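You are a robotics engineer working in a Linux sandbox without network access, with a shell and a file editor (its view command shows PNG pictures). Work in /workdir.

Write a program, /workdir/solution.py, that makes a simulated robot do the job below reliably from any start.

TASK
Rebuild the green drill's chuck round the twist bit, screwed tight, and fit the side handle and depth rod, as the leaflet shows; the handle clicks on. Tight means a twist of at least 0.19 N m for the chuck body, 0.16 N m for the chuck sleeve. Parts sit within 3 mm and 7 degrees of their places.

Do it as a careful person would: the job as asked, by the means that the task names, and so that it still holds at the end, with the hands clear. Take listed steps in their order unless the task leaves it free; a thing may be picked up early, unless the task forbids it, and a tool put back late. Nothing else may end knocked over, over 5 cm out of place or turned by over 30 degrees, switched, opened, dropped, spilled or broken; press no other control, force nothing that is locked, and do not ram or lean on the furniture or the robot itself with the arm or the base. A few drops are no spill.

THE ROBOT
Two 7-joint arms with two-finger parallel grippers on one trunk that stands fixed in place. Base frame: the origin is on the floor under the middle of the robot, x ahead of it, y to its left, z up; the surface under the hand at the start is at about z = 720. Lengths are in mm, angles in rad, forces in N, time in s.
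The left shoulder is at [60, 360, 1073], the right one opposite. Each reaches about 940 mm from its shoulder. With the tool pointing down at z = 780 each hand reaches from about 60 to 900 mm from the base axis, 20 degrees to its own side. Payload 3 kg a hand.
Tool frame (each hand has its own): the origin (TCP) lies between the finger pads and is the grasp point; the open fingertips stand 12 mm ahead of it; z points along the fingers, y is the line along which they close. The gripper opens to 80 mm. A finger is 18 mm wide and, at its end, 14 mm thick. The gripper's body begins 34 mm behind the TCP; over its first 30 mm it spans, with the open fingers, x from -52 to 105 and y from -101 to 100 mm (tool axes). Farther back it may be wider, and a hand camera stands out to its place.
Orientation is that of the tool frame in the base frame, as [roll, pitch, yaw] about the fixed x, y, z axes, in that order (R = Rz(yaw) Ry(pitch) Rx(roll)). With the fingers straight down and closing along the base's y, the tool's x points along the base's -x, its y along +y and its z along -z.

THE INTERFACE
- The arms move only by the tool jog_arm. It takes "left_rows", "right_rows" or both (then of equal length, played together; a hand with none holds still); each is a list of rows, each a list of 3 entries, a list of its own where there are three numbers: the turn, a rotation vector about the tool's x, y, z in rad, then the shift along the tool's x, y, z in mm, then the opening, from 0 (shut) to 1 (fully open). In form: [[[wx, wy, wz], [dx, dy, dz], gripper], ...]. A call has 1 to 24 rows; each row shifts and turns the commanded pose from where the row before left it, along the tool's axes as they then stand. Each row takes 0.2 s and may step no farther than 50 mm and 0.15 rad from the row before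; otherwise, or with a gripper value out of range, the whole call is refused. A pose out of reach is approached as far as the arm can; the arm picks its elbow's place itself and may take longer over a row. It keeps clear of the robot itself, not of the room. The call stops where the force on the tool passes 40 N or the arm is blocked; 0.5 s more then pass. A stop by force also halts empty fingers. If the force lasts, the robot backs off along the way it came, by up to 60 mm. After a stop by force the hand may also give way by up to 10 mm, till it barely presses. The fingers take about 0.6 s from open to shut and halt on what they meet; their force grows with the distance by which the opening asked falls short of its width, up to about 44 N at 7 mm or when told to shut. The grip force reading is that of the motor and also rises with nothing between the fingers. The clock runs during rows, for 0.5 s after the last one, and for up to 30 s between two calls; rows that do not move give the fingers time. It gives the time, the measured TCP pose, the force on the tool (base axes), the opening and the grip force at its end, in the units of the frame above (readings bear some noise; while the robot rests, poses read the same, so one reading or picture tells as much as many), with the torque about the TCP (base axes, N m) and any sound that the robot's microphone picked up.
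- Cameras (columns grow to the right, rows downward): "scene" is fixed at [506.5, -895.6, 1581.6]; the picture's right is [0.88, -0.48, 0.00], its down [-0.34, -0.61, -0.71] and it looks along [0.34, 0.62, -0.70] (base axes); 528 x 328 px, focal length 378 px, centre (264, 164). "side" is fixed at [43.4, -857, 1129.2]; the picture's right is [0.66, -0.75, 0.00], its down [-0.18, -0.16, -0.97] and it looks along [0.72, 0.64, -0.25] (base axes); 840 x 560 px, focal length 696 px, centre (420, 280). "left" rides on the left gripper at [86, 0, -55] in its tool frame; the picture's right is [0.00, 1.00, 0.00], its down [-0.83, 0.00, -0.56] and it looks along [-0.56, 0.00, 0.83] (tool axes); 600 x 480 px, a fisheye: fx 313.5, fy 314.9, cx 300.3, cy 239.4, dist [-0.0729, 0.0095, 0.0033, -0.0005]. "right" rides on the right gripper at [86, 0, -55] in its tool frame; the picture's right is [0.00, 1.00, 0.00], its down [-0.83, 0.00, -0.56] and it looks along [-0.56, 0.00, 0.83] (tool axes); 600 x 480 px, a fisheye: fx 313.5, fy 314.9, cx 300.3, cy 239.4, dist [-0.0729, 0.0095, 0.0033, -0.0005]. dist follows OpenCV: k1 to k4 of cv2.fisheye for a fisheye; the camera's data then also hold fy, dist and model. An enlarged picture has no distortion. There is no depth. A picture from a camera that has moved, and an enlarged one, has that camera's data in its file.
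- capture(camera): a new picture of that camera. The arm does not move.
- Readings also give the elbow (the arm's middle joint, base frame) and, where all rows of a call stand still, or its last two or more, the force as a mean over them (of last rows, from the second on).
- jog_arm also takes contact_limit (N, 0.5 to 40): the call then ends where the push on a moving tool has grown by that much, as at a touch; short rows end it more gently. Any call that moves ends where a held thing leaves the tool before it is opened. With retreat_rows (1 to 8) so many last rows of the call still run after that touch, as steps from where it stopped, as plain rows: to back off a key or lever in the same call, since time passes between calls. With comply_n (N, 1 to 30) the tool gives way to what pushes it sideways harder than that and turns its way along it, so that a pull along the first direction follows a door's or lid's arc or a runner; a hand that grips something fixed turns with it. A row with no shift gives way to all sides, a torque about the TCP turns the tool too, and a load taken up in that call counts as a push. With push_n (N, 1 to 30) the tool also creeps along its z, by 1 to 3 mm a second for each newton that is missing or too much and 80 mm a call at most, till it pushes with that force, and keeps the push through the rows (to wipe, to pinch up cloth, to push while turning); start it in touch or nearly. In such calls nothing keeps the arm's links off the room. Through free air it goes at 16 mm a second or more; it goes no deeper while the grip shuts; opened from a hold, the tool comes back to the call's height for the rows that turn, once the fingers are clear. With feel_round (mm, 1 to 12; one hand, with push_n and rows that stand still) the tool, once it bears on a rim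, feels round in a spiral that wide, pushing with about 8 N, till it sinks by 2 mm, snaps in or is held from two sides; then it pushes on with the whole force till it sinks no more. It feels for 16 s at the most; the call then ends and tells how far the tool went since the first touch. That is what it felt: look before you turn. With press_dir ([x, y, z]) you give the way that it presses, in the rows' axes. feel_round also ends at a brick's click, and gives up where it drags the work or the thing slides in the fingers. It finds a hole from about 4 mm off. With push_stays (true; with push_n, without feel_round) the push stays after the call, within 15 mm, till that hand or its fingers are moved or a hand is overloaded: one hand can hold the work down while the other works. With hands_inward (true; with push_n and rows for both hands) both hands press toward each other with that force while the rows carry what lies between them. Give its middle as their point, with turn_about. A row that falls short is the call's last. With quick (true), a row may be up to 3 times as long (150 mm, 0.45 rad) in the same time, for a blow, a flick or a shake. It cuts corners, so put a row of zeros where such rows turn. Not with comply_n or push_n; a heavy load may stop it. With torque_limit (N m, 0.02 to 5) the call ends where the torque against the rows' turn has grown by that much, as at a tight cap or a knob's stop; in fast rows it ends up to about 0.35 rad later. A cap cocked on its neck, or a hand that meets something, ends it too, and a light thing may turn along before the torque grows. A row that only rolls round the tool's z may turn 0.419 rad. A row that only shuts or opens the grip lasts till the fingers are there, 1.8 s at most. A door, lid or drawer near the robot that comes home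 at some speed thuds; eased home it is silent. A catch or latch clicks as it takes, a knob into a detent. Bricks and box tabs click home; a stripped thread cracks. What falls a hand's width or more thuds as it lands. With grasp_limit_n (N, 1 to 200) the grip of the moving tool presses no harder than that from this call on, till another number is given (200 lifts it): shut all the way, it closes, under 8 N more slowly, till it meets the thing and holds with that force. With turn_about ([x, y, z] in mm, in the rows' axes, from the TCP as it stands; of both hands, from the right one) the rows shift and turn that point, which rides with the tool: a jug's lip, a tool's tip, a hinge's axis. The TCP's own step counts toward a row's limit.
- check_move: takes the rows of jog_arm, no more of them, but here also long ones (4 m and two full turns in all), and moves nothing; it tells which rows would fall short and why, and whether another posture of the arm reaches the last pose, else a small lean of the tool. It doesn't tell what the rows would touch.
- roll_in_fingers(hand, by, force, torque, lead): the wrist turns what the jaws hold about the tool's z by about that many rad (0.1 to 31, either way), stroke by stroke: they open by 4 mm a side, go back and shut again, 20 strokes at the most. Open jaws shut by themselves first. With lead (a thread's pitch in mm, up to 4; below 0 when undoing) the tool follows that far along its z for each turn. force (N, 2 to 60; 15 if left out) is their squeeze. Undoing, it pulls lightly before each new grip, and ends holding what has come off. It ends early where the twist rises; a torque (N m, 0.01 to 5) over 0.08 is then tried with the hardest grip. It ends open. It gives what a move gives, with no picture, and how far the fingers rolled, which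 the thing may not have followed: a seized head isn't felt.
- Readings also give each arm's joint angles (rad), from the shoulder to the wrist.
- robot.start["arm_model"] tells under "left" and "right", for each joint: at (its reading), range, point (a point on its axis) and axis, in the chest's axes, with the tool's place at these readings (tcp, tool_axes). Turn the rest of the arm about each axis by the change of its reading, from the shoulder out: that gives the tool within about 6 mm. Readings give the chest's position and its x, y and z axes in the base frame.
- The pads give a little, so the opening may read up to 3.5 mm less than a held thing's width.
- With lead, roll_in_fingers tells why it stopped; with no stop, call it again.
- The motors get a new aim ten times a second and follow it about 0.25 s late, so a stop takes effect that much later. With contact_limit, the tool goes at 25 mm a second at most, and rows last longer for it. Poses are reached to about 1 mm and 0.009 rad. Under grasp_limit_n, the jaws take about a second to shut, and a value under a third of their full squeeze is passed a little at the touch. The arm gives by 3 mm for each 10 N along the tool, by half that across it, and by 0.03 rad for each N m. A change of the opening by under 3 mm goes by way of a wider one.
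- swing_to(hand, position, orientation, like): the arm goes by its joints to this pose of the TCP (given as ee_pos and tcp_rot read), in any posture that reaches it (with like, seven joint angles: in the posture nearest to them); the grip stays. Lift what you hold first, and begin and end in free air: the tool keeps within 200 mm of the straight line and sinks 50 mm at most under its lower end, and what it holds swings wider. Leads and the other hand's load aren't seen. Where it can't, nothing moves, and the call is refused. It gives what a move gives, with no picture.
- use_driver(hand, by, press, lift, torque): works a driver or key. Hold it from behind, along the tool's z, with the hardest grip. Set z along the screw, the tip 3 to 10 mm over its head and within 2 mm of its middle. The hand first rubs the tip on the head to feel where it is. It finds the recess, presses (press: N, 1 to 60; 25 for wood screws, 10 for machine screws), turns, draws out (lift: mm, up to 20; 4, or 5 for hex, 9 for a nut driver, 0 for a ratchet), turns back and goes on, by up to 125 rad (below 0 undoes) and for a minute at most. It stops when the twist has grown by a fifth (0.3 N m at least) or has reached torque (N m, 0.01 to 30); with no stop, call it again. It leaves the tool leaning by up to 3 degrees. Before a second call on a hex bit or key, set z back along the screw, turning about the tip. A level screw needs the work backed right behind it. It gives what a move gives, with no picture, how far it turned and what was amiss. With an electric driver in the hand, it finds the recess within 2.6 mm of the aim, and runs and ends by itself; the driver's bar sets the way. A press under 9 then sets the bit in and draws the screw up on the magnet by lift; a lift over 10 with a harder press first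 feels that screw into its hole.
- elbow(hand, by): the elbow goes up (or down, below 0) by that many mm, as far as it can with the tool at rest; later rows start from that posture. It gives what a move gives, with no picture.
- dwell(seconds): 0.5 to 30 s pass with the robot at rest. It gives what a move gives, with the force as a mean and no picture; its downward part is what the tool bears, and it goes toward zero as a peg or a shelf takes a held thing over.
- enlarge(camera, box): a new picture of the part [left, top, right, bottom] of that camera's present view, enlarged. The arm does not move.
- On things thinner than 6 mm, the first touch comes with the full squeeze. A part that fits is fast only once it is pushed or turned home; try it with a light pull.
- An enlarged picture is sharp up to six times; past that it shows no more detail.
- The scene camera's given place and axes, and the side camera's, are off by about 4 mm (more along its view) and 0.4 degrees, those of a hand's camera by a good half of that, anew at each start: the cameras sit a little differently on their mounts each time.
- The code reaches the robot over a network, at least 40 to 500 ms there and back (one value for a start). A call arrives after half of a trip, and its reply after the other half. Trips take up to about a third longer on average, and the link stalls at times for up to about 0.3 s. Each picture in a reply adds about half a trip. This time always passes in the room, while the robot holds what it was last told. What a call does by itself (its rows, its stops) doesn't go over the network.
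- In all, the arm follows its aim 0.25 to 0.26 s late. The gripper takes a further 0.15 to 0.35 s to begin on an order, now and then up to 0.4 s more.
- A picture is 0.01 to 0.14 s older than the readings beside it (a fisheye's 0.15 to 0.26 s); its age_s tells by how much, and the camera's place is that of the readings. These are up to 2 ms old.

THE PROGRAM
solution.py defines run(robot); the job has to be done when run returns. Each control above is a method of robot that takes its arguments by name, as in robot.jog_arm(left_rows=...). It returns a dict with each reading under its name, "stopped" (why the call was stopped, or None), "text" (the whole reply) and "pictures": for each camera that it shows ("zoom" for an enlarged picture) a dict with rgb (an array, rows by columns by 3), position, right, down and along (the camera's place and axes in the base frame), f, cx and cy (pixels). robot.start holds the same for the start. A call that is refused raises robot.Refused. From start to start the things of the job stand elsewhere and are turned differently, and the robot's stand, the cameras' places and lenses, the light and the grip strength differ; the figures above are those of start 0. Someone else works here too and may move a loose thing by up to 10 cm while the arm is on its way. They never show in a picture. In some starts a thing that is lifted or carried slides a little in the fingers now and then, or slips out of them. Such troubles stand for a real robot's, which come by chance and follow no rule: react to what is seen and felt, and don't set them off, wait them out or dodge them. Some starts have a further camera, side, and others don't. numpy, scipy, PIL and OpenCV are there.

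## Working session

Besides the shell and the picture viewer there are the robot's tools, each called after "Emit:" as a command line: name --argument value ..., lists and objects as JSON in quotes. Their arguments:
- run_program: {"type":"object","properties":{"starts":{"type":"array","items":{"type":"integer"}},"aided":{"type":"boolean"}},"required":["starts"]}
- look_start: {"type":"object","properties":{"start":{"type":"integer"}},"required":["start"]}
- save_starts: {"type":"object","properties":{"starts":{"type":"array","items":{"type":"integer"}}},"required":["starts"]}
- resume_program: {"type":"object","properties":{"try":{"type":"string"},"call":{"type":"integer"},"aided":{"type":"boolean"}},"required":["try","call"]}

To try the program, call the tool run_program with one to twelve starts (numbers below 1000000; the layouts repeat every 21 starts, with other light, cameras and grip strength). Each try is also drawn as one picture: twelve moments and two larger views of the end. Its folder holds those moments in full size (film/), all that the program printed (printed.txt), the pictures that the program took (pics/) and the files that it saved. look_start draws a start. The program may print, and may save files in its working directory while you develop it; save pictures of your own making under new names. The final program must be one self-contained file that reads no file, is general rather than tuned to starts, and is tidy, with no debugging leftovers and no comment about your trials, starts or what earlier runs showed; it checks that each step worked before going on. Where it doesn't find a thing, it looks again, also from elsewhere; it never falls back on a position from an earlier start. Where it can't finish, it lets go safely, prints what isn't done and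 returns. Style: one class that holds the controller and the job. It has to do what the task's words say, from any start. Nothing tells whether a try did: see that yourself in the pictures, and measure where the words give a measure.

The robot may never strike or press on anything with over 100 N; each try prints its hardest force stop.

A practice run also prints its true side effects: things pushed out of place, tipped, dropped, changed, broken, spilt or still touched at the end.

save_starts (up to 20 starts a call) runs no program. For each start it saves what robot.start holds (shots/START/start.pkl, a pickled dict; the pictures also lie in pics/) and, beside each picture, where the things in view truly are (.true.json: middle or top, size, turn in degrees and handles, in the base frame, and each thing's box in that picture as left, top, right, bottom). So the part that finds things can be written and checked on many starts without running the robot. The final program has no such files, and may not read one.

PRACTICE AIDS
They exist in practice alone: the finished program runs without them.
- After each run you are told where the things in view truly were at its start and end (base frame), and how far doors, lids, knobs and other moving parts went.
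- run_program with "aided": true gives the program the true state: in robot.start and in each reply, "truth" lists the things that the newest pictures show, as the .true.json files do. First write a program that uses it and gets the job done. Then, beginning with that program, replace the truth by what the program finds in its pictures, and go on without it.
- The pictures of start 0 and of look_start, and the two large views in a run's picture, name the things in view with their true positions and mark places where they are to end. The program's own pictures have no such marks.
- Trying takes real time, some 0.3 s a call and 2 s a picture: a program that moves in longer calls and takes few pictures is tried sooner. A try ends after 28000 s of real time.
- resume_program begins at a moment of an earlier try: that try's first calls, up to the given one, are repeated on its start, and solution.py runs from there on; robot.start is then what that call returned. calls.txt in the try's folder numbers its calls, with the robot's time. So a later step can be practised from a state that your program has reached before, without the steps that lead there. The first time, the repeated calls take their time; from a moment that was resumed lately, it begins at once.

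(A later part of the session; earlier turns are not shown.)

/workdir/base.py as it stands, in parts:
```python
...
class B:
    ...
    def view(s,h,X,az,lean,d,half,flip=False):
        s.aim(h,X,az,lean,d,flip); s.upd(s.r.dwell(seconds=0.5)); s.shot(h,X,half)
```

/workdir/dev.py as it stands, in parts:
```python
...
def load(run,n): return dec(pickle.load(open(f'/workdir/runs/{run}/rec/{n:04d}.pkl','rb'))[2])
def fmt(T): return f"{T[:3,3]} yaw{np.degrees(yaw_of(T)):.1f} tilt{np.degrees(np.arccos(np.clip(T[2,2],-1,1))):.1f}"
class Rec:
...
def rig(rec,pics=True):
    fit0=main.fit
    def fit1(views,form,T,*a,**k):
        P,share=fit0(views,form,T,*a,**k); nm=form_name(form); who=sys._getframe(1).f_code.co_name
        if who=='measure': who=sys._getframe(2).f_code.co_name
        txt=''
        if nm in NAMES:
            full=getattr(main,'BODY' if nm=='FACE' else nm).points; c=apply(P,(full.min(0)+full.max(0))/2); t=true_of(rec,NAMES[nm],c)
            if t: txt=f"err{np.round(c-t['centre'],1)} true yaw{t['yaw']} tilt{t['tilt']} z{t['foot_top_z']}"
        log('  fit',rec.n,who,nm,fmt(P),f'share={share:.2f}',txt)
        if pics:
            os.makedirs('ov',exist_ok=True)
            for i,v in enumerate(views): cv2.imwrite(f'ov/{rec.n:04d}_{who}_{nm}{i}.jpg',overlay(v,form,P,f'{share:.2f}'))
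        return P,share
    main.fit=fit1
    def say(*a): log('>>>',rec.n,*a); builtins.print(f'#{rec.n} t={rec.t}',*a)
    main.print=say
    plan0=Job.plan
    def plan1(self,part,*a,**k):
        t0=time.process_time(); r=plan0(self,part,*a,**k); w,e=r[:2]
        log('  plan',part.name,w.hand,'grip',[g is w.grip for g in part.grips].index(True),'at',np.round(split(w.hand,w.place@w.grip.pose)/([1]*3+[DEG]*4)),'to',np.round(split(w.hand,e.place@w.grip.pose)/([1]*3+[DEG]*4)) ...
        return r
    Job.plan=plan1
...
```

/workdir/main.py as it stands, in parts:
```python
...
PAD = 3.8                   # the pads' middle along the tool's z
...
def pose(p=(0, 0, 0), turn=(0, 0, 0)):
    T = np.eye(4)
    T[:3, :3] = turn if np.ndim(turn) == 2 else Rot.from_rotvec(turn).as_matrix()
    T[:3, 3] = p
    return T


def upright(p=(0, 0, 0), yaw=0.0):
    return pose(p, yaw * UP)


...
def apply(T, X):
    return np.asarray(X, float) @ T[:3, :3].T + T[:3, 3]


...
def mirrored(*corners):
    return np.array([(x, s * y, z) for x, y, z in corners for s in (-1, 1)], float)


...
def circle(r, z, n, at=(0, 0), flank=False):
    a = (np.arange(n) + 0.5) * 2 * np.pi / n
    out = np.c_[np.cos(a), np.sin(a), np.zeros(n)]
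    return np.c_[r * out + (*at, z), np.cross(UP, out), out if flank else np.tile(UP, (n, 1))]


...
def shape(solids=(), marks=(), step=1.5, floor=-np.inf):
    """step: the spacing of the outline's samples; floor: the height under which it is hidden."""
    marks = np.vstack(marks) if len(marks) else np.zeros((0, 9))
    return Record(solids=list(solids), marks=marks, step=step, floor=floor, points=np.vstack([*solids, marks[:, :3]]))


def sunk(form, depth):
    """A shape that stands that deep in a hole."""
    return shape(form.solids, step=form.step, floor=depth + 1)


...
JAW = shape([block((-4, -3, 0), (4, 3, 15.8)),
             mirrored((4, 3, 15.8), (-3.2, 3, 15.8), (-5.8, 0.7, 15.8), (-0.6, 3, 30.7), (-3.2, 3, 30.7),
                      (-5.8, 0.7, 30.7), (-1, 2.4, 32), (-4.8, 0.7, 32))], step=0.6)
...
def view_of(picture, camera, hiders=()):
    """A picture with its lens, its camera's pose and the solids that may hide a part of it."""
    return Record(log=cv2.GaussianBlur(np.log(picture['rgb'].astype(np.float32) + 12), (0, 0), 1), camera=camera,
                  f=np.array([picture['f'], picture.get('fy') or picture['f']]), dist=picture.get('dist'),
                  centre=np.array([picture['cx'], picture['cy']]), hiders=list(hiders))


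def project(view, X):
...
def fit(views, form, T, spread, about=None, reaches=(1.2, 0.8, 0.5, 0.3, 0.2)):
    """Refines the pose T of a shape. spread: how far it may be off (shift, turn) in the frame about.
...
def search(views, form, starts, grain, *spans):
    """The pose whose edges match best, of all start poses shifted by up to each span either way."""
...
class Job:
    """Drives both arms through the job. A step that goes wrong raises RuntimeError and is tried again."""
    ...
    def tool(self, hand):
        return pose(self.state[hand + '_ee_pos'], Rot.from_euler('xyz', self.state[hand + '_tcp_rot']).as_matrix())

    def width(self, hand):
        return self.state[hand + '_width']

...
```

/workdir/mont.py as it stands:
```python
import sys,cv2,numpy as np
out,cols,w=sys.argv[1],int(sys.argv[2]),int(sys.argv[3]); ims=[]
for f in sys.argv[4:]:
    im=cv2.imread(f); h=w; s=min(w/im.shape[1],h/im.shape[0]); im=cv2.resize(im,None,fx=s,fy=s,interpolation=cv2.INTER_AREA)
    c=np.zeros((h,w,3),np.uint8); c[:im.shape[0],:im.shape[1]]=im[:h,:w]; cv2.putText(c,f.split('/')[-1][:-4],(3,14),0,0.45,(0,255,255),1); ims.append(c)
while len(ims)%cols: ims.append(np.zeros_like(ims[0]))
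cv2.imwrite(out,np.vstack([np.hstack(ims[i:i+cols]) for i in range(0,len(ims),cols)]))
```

View /workdir/tmp/m.png

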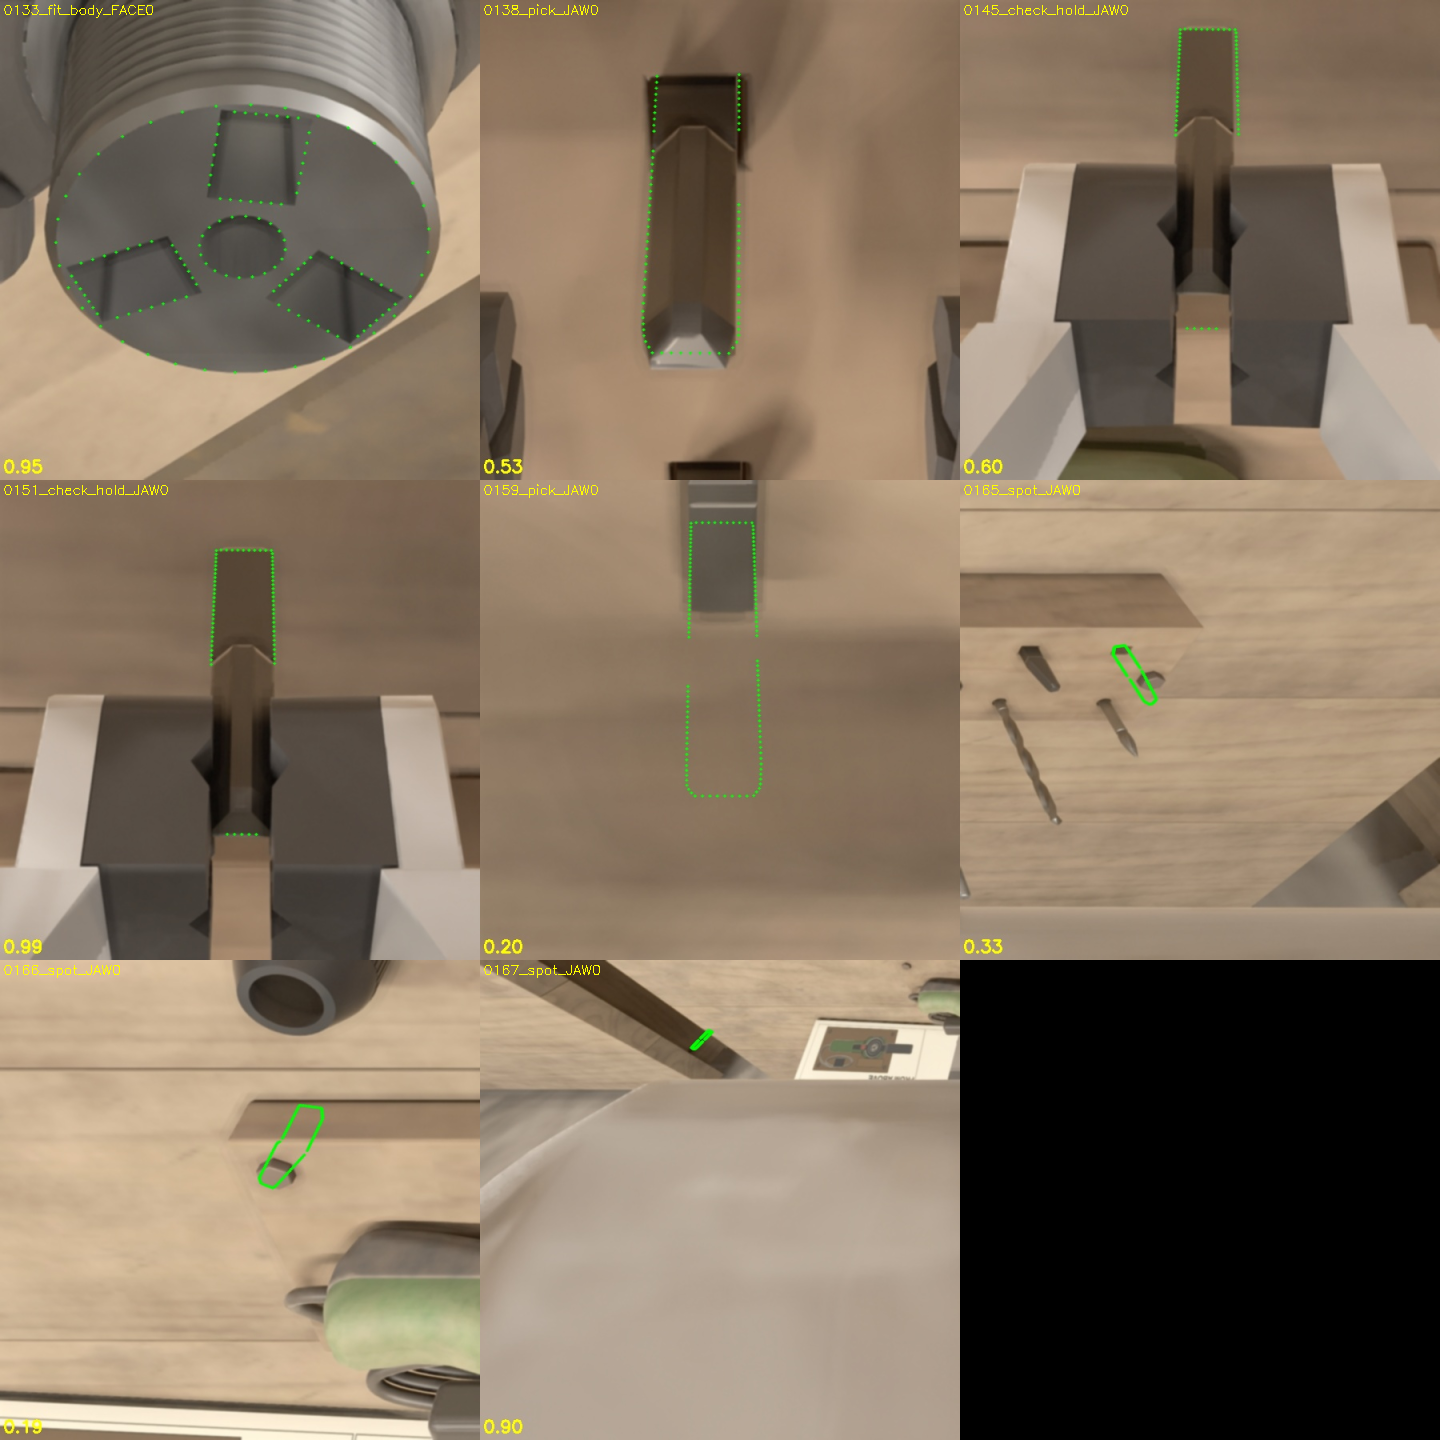

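```bash
cd /workdir && cat tr.py; python - <<'E'
import dev,pickle,numpy as np
for n in range(136,161):
    nm,kw,r=pickle.load(open(f'runs/014_start1/rec/{n:04d}.pkl','rb'))
    t=[x for x in r.get('truth',[]) if 'jaw' in x['name']]
    print(n,nm,r.get('left_ee_pos'),r.get('left_tcp_rot'),[(x['centre'],x['yaw'],x['tilt'],x['foot_top_z']) for x in t if x['centre'][1]>250 or x['centre'][0]<770])
print(t[0] if t else r.get('truth'))
E
```

```text
import sys,pickle,glob
run,name=sys.argv[1],sys.argv[2]; last=None
for f in sorted(glob.glob(f'/workdir/runs/{run}/rec/0*.pkl')):
    n,k,r=pickle.load(open(f,'rb'))
    v=sorted([(t['centre'],t['yaw'],t['tilt']) for t in r.get('truth',[]) if name in t['name']])
    if v and v!=last: print(f[-8:-4],r.get('time'),n,v); last=v
136 jog_arm [777.1, 276.9, 785.2] [-3.14, 0.0, 1.56] [([775.0, 281.0, 761.0], -90.0, 0, [745.0, 777.0])]
137 dwell [777.2, 277.0, 784.8] [-3.14, 0.0, 1.56] [([775.0, 281.0, 761.0], -90.0, 0, [745.0, 777.0])]
138 enlarge None None [([775.0, 281.0, 761.0], -90.0, 0, [745.0, 777.0])]
139 jog_arm [775.4, 279.1, 783.6] [-3.14, 0.0, 1.56] [([775.0, 281.0, 761.0], -90.0, 0, [745.0, 777.0])]
140 jog_arm [774.7, 278.9, 769.7] [-3.14, 0.0, 1.56] [([775.0, 281.0, 761.0], -90.0, 0, [745.0, 777.0])]
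141 jog_arm [774.6, 279.3, 769.5] [-3.14, 0.0, 1.56] [([775.0, 281.0, 761.0], -90.0, 0, [745.0, 777.0])]
142 jog_arm [774.5, 279.6, 786.0] [-3.14, 0.0, 1.56] [([775.0, 281.0, 769.0], -91.0, 0, [753.0, 785.0])]
143 jog_arm [627.7, -5.4, 789.0] [3.14, 0.003, 3.14] [([627.0, -5.0, 772.0], 0.0, 1, [756.0, 788.0])]
144 dwell [627.6, -5.5, 788.6] [3.14, 0.003, 3.14] [([627.0, -5.0, 771.0], 0.0, 1, [755.0, 787.0])]
145 enlarge None None [([627.0, -5.0, 771.0], 0.0, 1, [755.0, 787.0])]
146 jog_arm [632.8, -5.4, 753.3] [-3.133, -0.033, -3.135] [([631.0, -6.0, 736.0], 0.0, 2, [720.0, 752.0])]
147 jog_arm [632.8, -5.5, 753.3] [-3.133, -0.033, -3.135] [([631.0, -6.0, 736.0], 0.0, 2, [720.0, 752.0])]
148 jog_arm [632.1, -4.4, 783.5] [-3.138, -0.04, -3.136] [([630.0, -4.0, 766.0], 0.0, 2, [750.0, 782.0])]
149 jog_arm [632.1, -5.9, 792.8] [-3.137, -0.038, -3.136] [([630.0, -6.0, 776.0], 0.0, 2, [759.0, 792.0])]
150 dwell [632.3, -5.8, 793.2] [-3.137, -0.04, -3.136] [([631.0, -6.0, 776.0], 0.0, 2, [760.0, 792.0])]
151 enlarge None None [([631.0, -6.0, 776.0], 0.0, 2, [760.0, 792.0])]
152 jog_arm [628.2, -4.9, 758.5] [-3.136, -0.077, -3.137] [([626.0, -5.0, 741.0], 0.0, 4, [725.0, 758.0])]
153 jog_arm [626.6, -5.4, 753.4] [3.141, -0.087, -3.135] [([624.0, -5.0, 736.0], 0.0, 5, [720.0, 753.0])]
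154 jog_arm [626.5, -5.4, 753.3] [3.141, -0.087, -3.135] [([603.0, -6.0, 725.0], 0.0, 83, [718.0, 732.0])]
155 jog_arm [626.4, -5.3, 786.5] [3.141, -0.087, -3.135] [([603.0, -6.0, 725.0], 0.0, 83, [718.0, 732.0])]
156 jog_arm [479.8, 379.5, 1032.4] [-3.138, -0.005, -3.14] [([603.0, -6.0, 725.0], 0.0, 83, [718.0, 732.0])]
157 jog_arm [480.0, 379.4, 1032.4] [-3.138, -0.005, -3.14] [([603.0, -6.0, 725.0], 0.0, 83, [718.0, 732.0])]
158 dwell [480.0, 379.3, 1032.4] [-3.138, -0.005, -3.14] [([603.0, -6.0, 725.0], 0.0, 83, [718.0, 732.0])]
159 enlarge None None [([603.0, -6.0, 725.0], 0.0, 83, [718.0, 732.0])]
160 jog_arm [480.0, 379.3, 1032.4] [-3.138, -0.005, -3.14] [([603.0, -6.0, 725.0], 0.0, 83, [718.0, 732.0])]
{'name': 'chuck jaw', 'centre': [603.0, -6.0, 725.0], 'size': [10.0, 6.0, 32.0], 'yaw': 0.0, 'tilt': 83, 'foot_top_z': [718.0, 732.0]}
```

```bash
cd /workdir && python mont.py tmp/m.png 4 400 runs/014_start{0,3,13}/ov/*_JAW0.jpg
```

```text
(no output)
```

View /workdir/tmp/m.png

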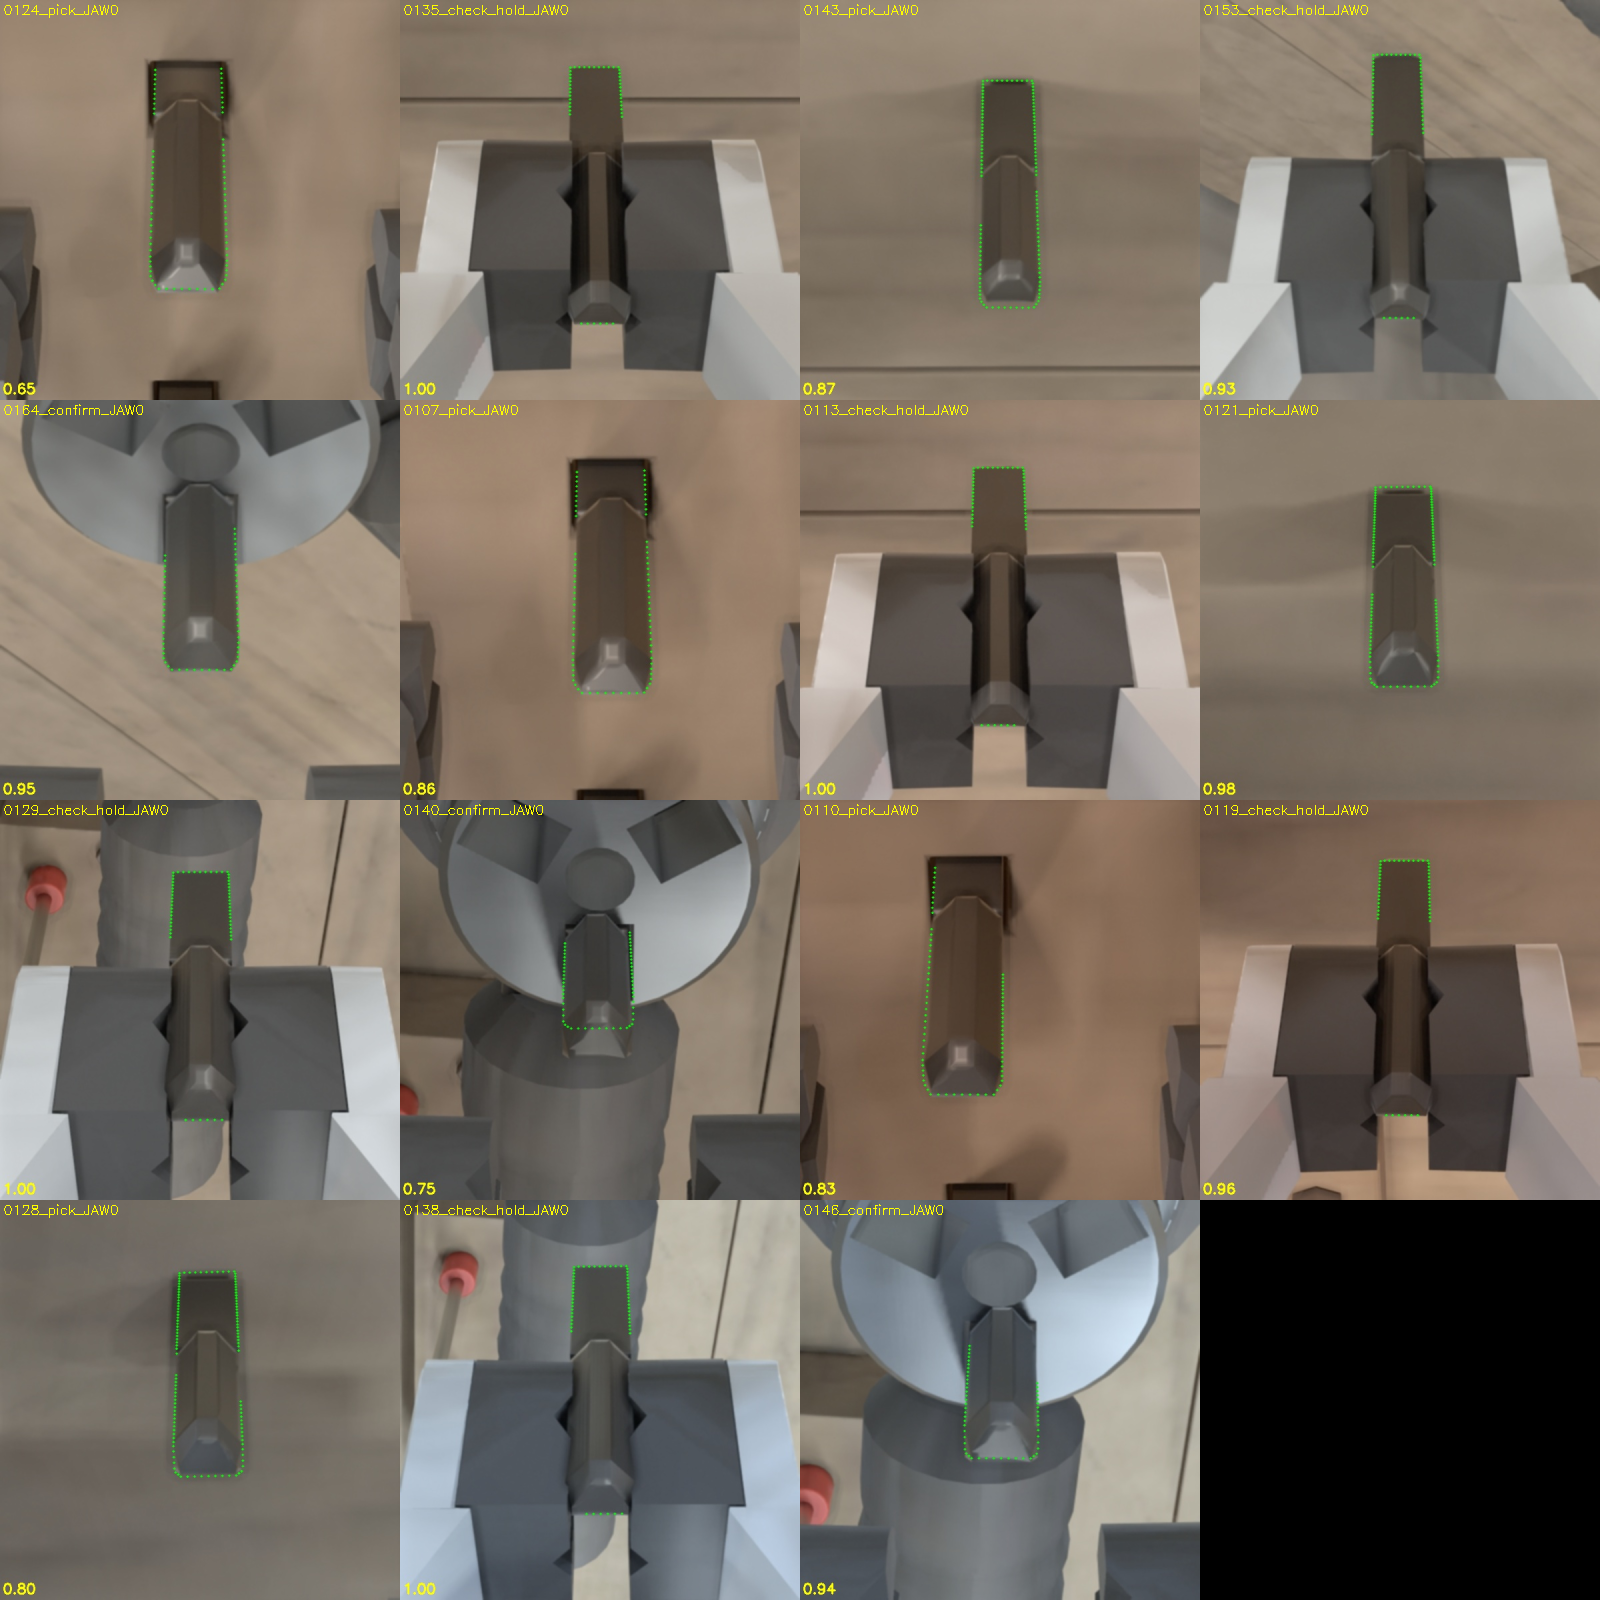

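```bash
cd /workdir && python - <<'E'
import pickle
V=pickle.load(open('tmp/V3.pkl','rb'))
print(type(V), len(V))
v=V[21] if not isinstance(V,dict) else V[list(V)[0]]
print(type(v), v.keys() if isinstance(v,dict) else vars(v).keys())
for k in range(21,28):
    v=V[k]; d=v if isinstance(v,dict) else vars(v)
    print(k,{a:(b.shape if hasattr(b,'shape') and b.size>20 else b) for a,b in d.items()})
E
```

```text
<class 'list'> 28
<class 'dict'> dict_keys(['position', 'right', 'down', 'along', 'f', 'cx', 'cy', 'age_s', 'rgb', 'h', 'p', 'R', 'log'])
21 {'position': array([680.50599848, 180.75993647, 905.46920767]), 'right': array([ 0.00280931,  0.99998842, -0.00390745]), 'down': array([ 8.25196706e-01, -1.11499807e-04,  5.64749842e-01]), 'along': array([ 0.56474287, -0.00481097, -0.82518746]), 'f': 2238.2, 'cx': 309.3, 'cy': 324.3, 'age_s': 0.164, 'rgb': (600, 600, 3), 'h': 'left', 'p': array([765.8, 181.2, 851.3]), 'R': array([[-0.99999673, -0.00158947,  0.00200253],
       [-0.00159265,  0.99999747, -0.00158947],
       [-0.002     , -0.00159265, -0.99999673]]), 'log': (600, 600, 3)}
22 {'position': array([612.34785869, 180.16366405, 861.98118635]), 'right': array([ 0.0060707,  0.9999754, -0.0035135]), 'down': array([ 5.12071736e-01, -9.09622895e-05,  8.58879811e-01]), 'along': array([ 0.85885836, -0.00701317, -0.51205969]), 'f': 2238.2, 'cx': 294.8, 'cy': 302.8, 'age_s': 0.165, 'rgb': (600, 600, 3), 'h': 'left', 'p': array([712.5, 180.4, 848.6]), 'R': array([[-9.06869967e-01,  1.10663444e-03,  4.21409110e-01],
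       [-3.69410246e-04,  9.99994080e-01, -3.42098666e-03],
       [-4.21410401e-01, -3.25806290e-03, -9.06864190e-01]]), 'log': (600, 600, 3)}
23 {'position': array([713.9394929, 252.6733213, 906.3096204]), 'right': array([ 0.76688662,  0.64177594, -0.00292504]), 'down': array([ 0.53229832, -0.63350804,  0.56144284]), 'along': array([ 0.35846747, -0.43212   , -0.82744509]), 'f': 2238.2, 'cx': 301.8, 'cy': 324.3, 'age_s': 0.175, 'rgb': (600, 600, 3), 'h': 'left', 'p': array([769.1, 187.9, 851.8]), 'R': array([[-6.45136550e-01,  7.64065307e-01, -1.74310115e-03],
       [ 7.64064678e-01,  6.45138633e-01,  1.14578789e-03],
       [ 1.99999867e-03, -5.92652370e-04, -9.99997824e-01]]), 'log': (600, 600, 3)}
24 {'position': array([693.72506107, 135.03543071, 904.83928964]), 'right': array([-0.49444516,  0.86920454, -0.00273096]), 'down': array([0.71748737, 0.40991036, 0.56309624]), 'along': array([ 0.49056525,  0.27646078, -0.82632147]), 'f': 2238.2, 'cx': 316.8, 'cy': 324.8, 'age_s': 0.155, 'rgb': (600, 600, 3), 'h': 'left', 'p': array([767.4, 177.8, 850.5]), 'R': array([[-8.67026721e-01, -4.98261601e-01,  2.02965086e-04],
       [-4.98261642e-01,  8.67026650e-01, -3.53180213e-04],
       [ 0.00000000e+00, -4.07346399e-04, -9.99999917e-01]]), 'log': (600, 600, 3)}
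25 {'position': array([629.60994707, 118.60170068, 979.45148914]), 'right': array([ 0.00357398,  0.99998522, -0.00409679]), 'down': array([7.18450518e-01, 2.81590006e-04, 6.95500377e-01]), 'along': array([ 0.69549125, -0.00542905, -0.71843889]), 'f': 765.7, 'cx': 297.8, 'cy': 307.0, 'age_s': 0.155, 'rgb': (600, 600, 3), 'h': 'left', 'p': array([722.8, 119. , 940.4]), 'R': array([[-0.98541384, -0.00115146,  0.17017119],
       [-0.00156942,  0.99999607, -0.00232163],
       [-0.17016785, -0.00255484, -0.98541178]]), 'log': (600, 600, 3)}
26 {'position': array([694.83736096, 258.07144883, 975.88053347]), 'right': array([0.76956303, 0.6385515 , 0.00497239]), 'down': array([ 0.45388609, -0.55245335,  0.69905273]), 'along': array([ 0.44912818, -0.53570824, -0.71497731]), 'f': 765.2, 'cx': 309.9, 'cy': 307.2, 'age_s': 0.162, 'rgb': (600, 600, 3), 'h': 'left', 'p': array([755.3, 186.9, 937.3]), 'R': array([[-0.63140247,  0.76652538,  0.1173446 ],
       [ 0.75542931,  0.64218121, -0.13011477],
       [-0.17509278,  0.00649076, -0.98453054]]), 'log': (600, 600, 3)}
27 {'position': array([654.23961026,  30.46998289, 976.6640507 ]), 'right': array([-0.49421697,  0.86933785, -0.00113127]), 'down': array([0.62298042, 0.35507014, 0.69693084]), 'along': array([ 0.60627004,  0.34373029, -0.71706215]), 'f': 766.1, 'cx': 303.8, 'cy': 304.1, 'age_s': 0.175, 'rgb': (600, 600, 3), 'h': 'left', 'p': array([734.9,  77.3, 937.8]), 'R': array([[-8.54084428e-01, -4.98322397e-01,  1.49045561e-01],
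       [-4.90823984e-01,  8.66991711e-01,  8.61231039e-02],
       [-1.72138338e-01,  4.01265852e-04, -9.85072704e-01]]), 'log': (600, 600, 3)}
```

```bash
cd /workdir && cat > j1.py <<'E'
import pickle,dev,cv2
from main import *
V=pickle.load(open('tmp/V3.pkl','rb'))
def mk(d): return view_of(d,pose(d['position'],np.transpose([d['right'],d['down'],d['along']])))
def wire(view,solids,T,text=''):
    im=(255*(np.clip(np.exp(view.log)-12,0,255)[:,:,::-1]/255.)**.6).astype(np.uint8).copy()
    im=cv2.resize(im,None,fx=2,fy=2,interpolation=cv2.INTER_CUBIC)
    for s in solids:
        for u,v in project(view,apply(T,s))*2-.5: cv2.circle(im,(int(u*16),int(v*16)),40,(0,255,0),-1,cv2.LINE_AA,4)
    return im
if __name__=='__main__':
    views=[mk(V[k]) for k in range(21,25)]
    P=upright((775,181,745),-np.pi/2)
    P,sh=fit(views,sunk(JAW,9.5),P,(1,1,1,.01,.01,.05)); print(dev.fmt(P),sh)
    ims=[wire(v,JAW.solids,P)[200:1000,200:1000] for v in views]
    cv2.imwrite('tmp/m.png',np.vstack([np.hstack(ims[:2]),np.hstack(ims[2:])]))
E
python j1.py
```

```text
[775.1 180.2 744.9] yaw-89.9 tilt0.5 0.75
```

View /workdir/tmp/m.png

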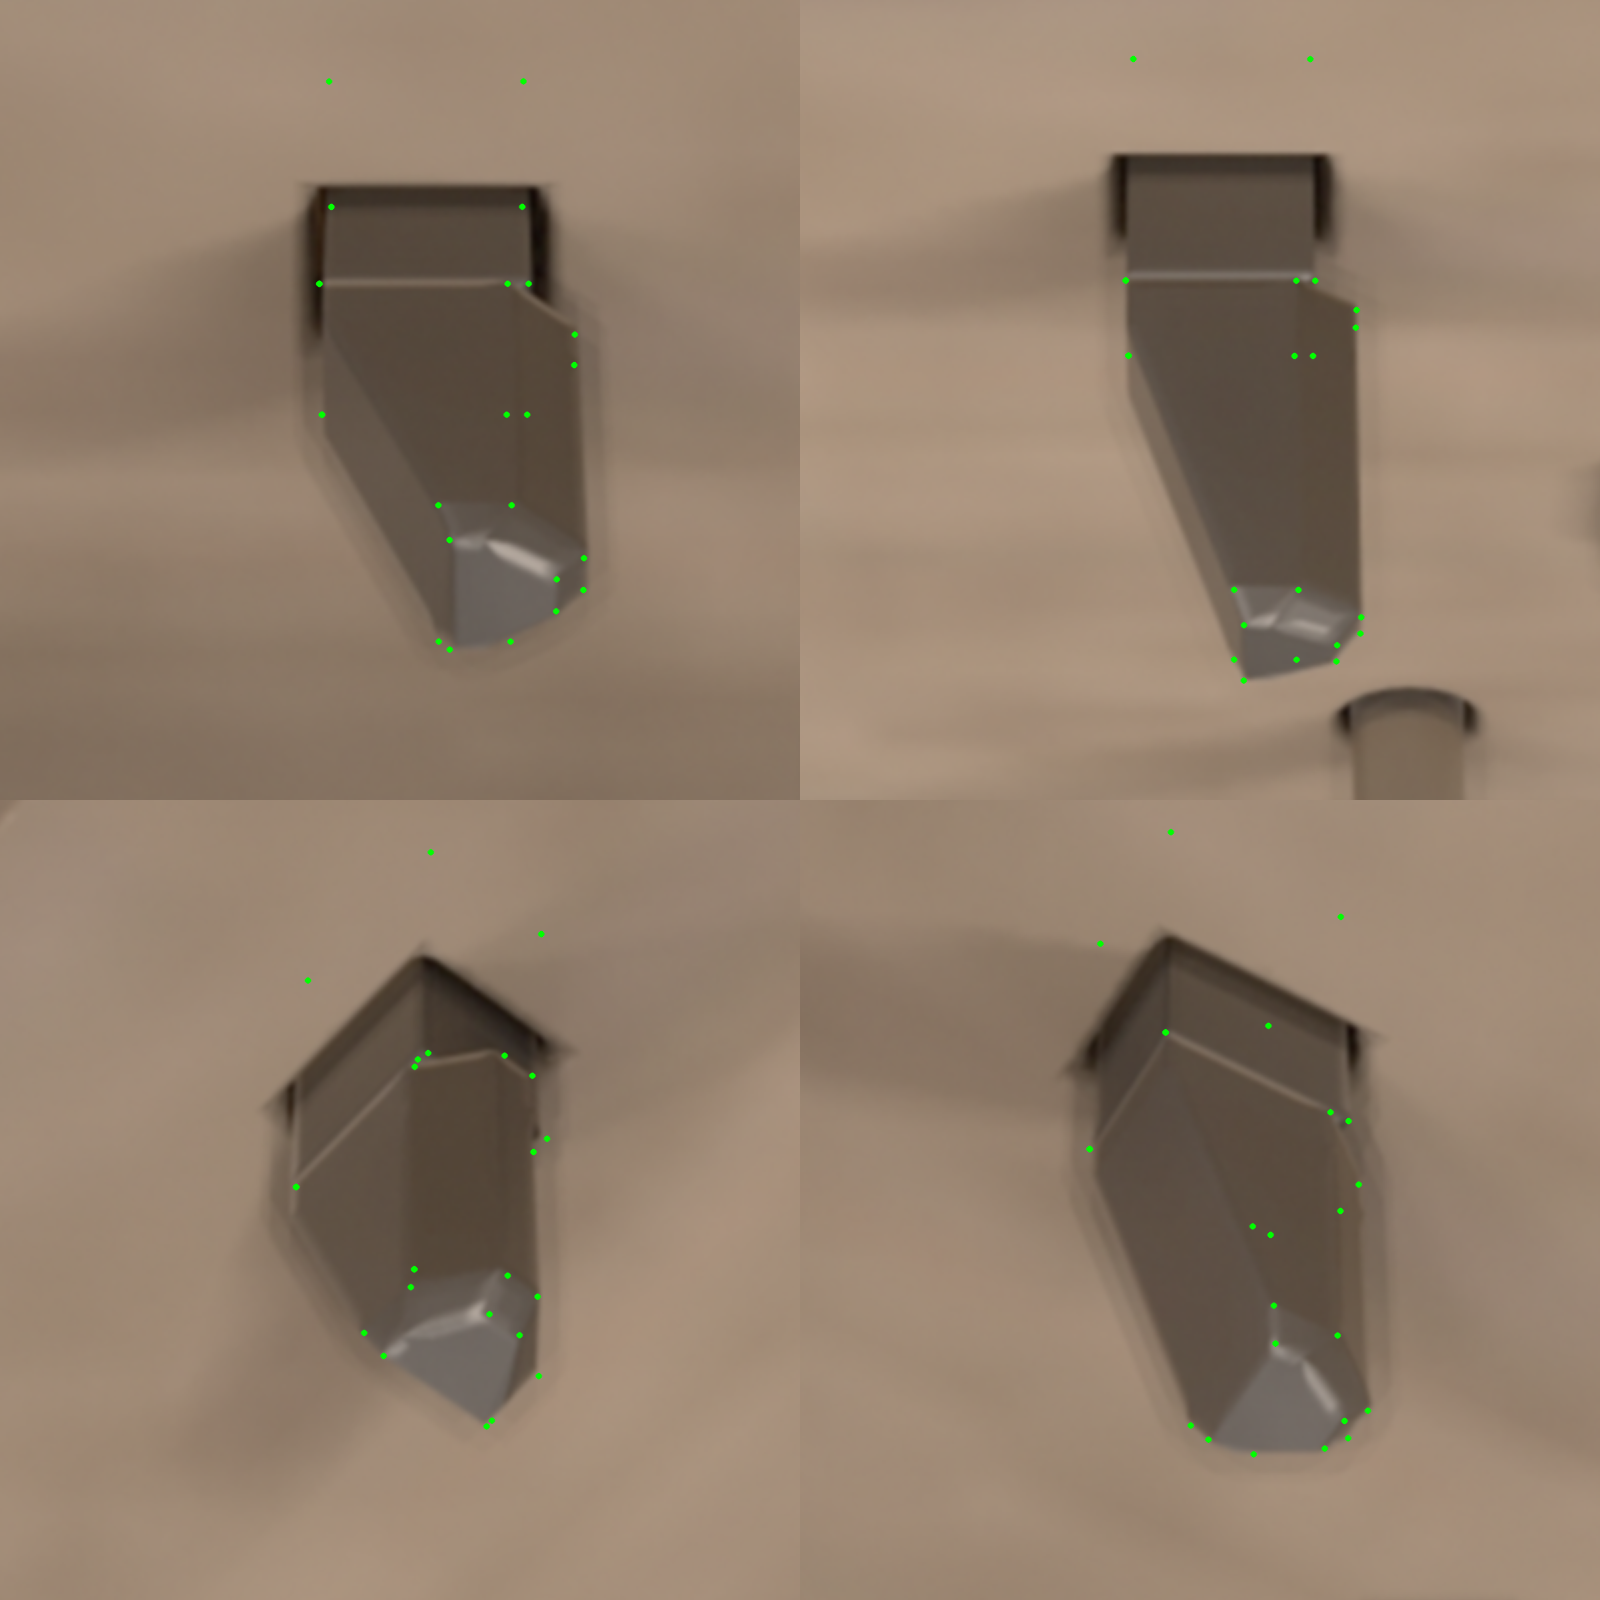

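```bash
cd /workdir && python - <<'E'
s=open('dev.py').read()
s=s.replace("""    plan0=Job.plan
""","""    pic0=Job.picture; rec.views={}
    def pic1(self,hand,*a,**k):
        v=pic0(self,hand,*a,**k); fr=sys._getframe(1); st=[]
        while fr: st.append(fr.f_code.co_name); fr=fr.f_back
        rec.views[rec.n]=dict(hand=hand,camera=v.camera,hiders=v.hiders,T=self.tool(hand),hold=self.held and self.held.hold,part=self.held and self.held.part.name,stack=st,truth=getattr(rec,'last_truth',None),width=self.width(hand))
        if pics: pickle.dump(rec.views,open('views.pkl','wb'))
        return v
    Job.picture=pic1
    plan0=Job.plan
""")
s=s.replace("def fmt(T)","""def views(run): return pickle.load(open(f'/workdir/runs/{run}/views.pkl','rb'))
def view(run,n,V=None):
    d=(V or views(run))[n]; p=list(load(run,n)['pictures'].values())[0]
    return view_of(p,d['camera'],d['hiders']),d
def fmt(T)""")
open('dev.py','w').write(s)
E
mkdir -p tmp/ov; for s in 0 1 3 13; do python dev.py 014_start$s >/dev/null 2>&1; cp tmp/views.pkl runs/014_start$s/; done; ls -la runs/014_start*/views.pkl
```

```text
-rw-r--r-- 1 agent agent 71655 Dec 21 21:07 runs/014_start0/views.pkl
-rw-r--r-- 1 agent agent 95892 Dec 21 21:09 runs/014_start1/views.pkl
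-rw-r--r-- 1 agent agent 73446 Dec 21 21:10 runs/014_start13/views.pkl
-rw-r--r-- 1 agent agent 76565 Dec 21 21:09 runs/014_start3/views.pkl
```

```bash
cd /workdir && cat > j2.py <<'E'
import pickle,dev,cv2,sys
from main import *
from j1 import wire
def jaw(c=1.2,w=1.0,xt=-1.25):
    return shape([mirrored((4-w,3-w,0),(w-4,3-w,0),(4,3,c),(-4,3,c),(4,3,16),(-4,3,16)),
      mirrored((4,3,16),(4,3,18.3),(-3.6,3,16),(-6,.8,16),(-.6,3,30.7),(-3.6,3,30.7),(-6,.8,30.7),(xt,2.3,32),(-2.5,2.3,32),(-4.9,.6,32))],step=.6)
ims=[]
for run in ['014_start0','014_start1','014_start3','014_start13']:
    V=dev.views(run)
    for n,d in V.items():
        if d['part']!='chuck jaw' or 'check_hold' not in d['stack']: continue
        v,_=dev.view(run,n,V); T=d['T']; pads=T@pose((0,0,PAD))
        t=min([t for t in d['truth'] if 'jaw' in t['name']],key=lambda t:np.linalg.norm(T[:3,3]-t['centre']))
        out=[]
        for form in (jaw(),jaw(1.6),jaw(2)):
            P=search([v],form,[T@d['hold']],.5,9*T[:3,0],9*T[:3,2])
            P,sh=fit([v],form,P,(3,.4,3,.01,.05,.03),pads)
            out.append(f"{P[2,3]:.1f} pitch{np.degrees(np.arcsin(P[2,0])):.1f} {sh:.2f} {np.round(apply(P,(-1,0,16))-t['centre'],1)}")
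        print(run,n,t['tilt'],t['foot_top_z'],out)
E
python j2.py
```

```text
014_start0 135 0 [765.0, 797.0] ['763.4 pitch0.4 1.00 [ 1.2 -0.4 -1.7]', '763.5 pitch0.6 0.93 [ 1.  -0.5 -1.5]', '763.5 pitch0.5 0.89 [ 1.  -0.4 -1.5]']
014_start0 153 0 [1003.0, 1035.0] ['1001.4 pitch-0.8 1.00 [ 1.6  1.2 -1.6]', '1001.5 pitch-0.8 1.00 [ 1.5  1.1 -1.5]', '1001.4 pitch-0.8 0.93 [ 1.6  1.1 -1.5]']
014_start1 145 1 [755.0, 787.0] ['761.1 pitch-0.3 0.64 [-6.3 -0.6  6.1]', '761.1 pitch-0.3 0.60 [-6.3 -0.6  6.1]', '761.3 pitch-0.1 0.59 [-6.5 -0.6  6.3]']
014_start1 151 2 [760.0, 792.0] ['759.0 pitch-1.0 1.00 [ 0.1  0.1 -1. ]', '759.0 pitch-1.1 0.97 [ 0.1  0.1 -1. ]', '759.0 pitch-1.1 0.94 [ 0.1  0.1 -1. ]']
014_start3 113 0 [764.0, 796.0] ['763.1 pitch0.3 1.00 [ 0.9  0.1 -0.9]', '763.2 pitch0.4 0.94 [ 0.8  0.1 -0.8]', '763.2 pitch0.4 0.92 [ 0.8  0.1 -0.8]']
014_start3 129 0 [1006.0, 1039.0] ['1005.6 pitch0.3 1.00 [ 0.1  0.7 -1.4]', '1005.5 pitch-0.1 1.00 [ 0.1  0.7 -1.5]', '1005.6 pitch0.0 0.93 [ 0.1  0.6 -1.4]']
014_start13 119 1 [766.0, 798.0] ['764.6 pitch0.2 0.98 [ 0.9  0.2 -1.4]', '764.6 pitch0.2 0.94 [ 0.9  0.2 -1.4]', '764.5 pitch0.1 0.90 [ 1.   0.2 -1.5]']
014_start13 138 0 [1004.0, 1037.0] ['1002.6 pitch0.2 1.00 [-0.1  0.7 -1.4]', '1002.6 pitch-0.1 1.00 [-0.1  0.7 -1.4]', '1002.5 pitch-0.1 0.93 [-0.1  0.8 -1.4]']
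```

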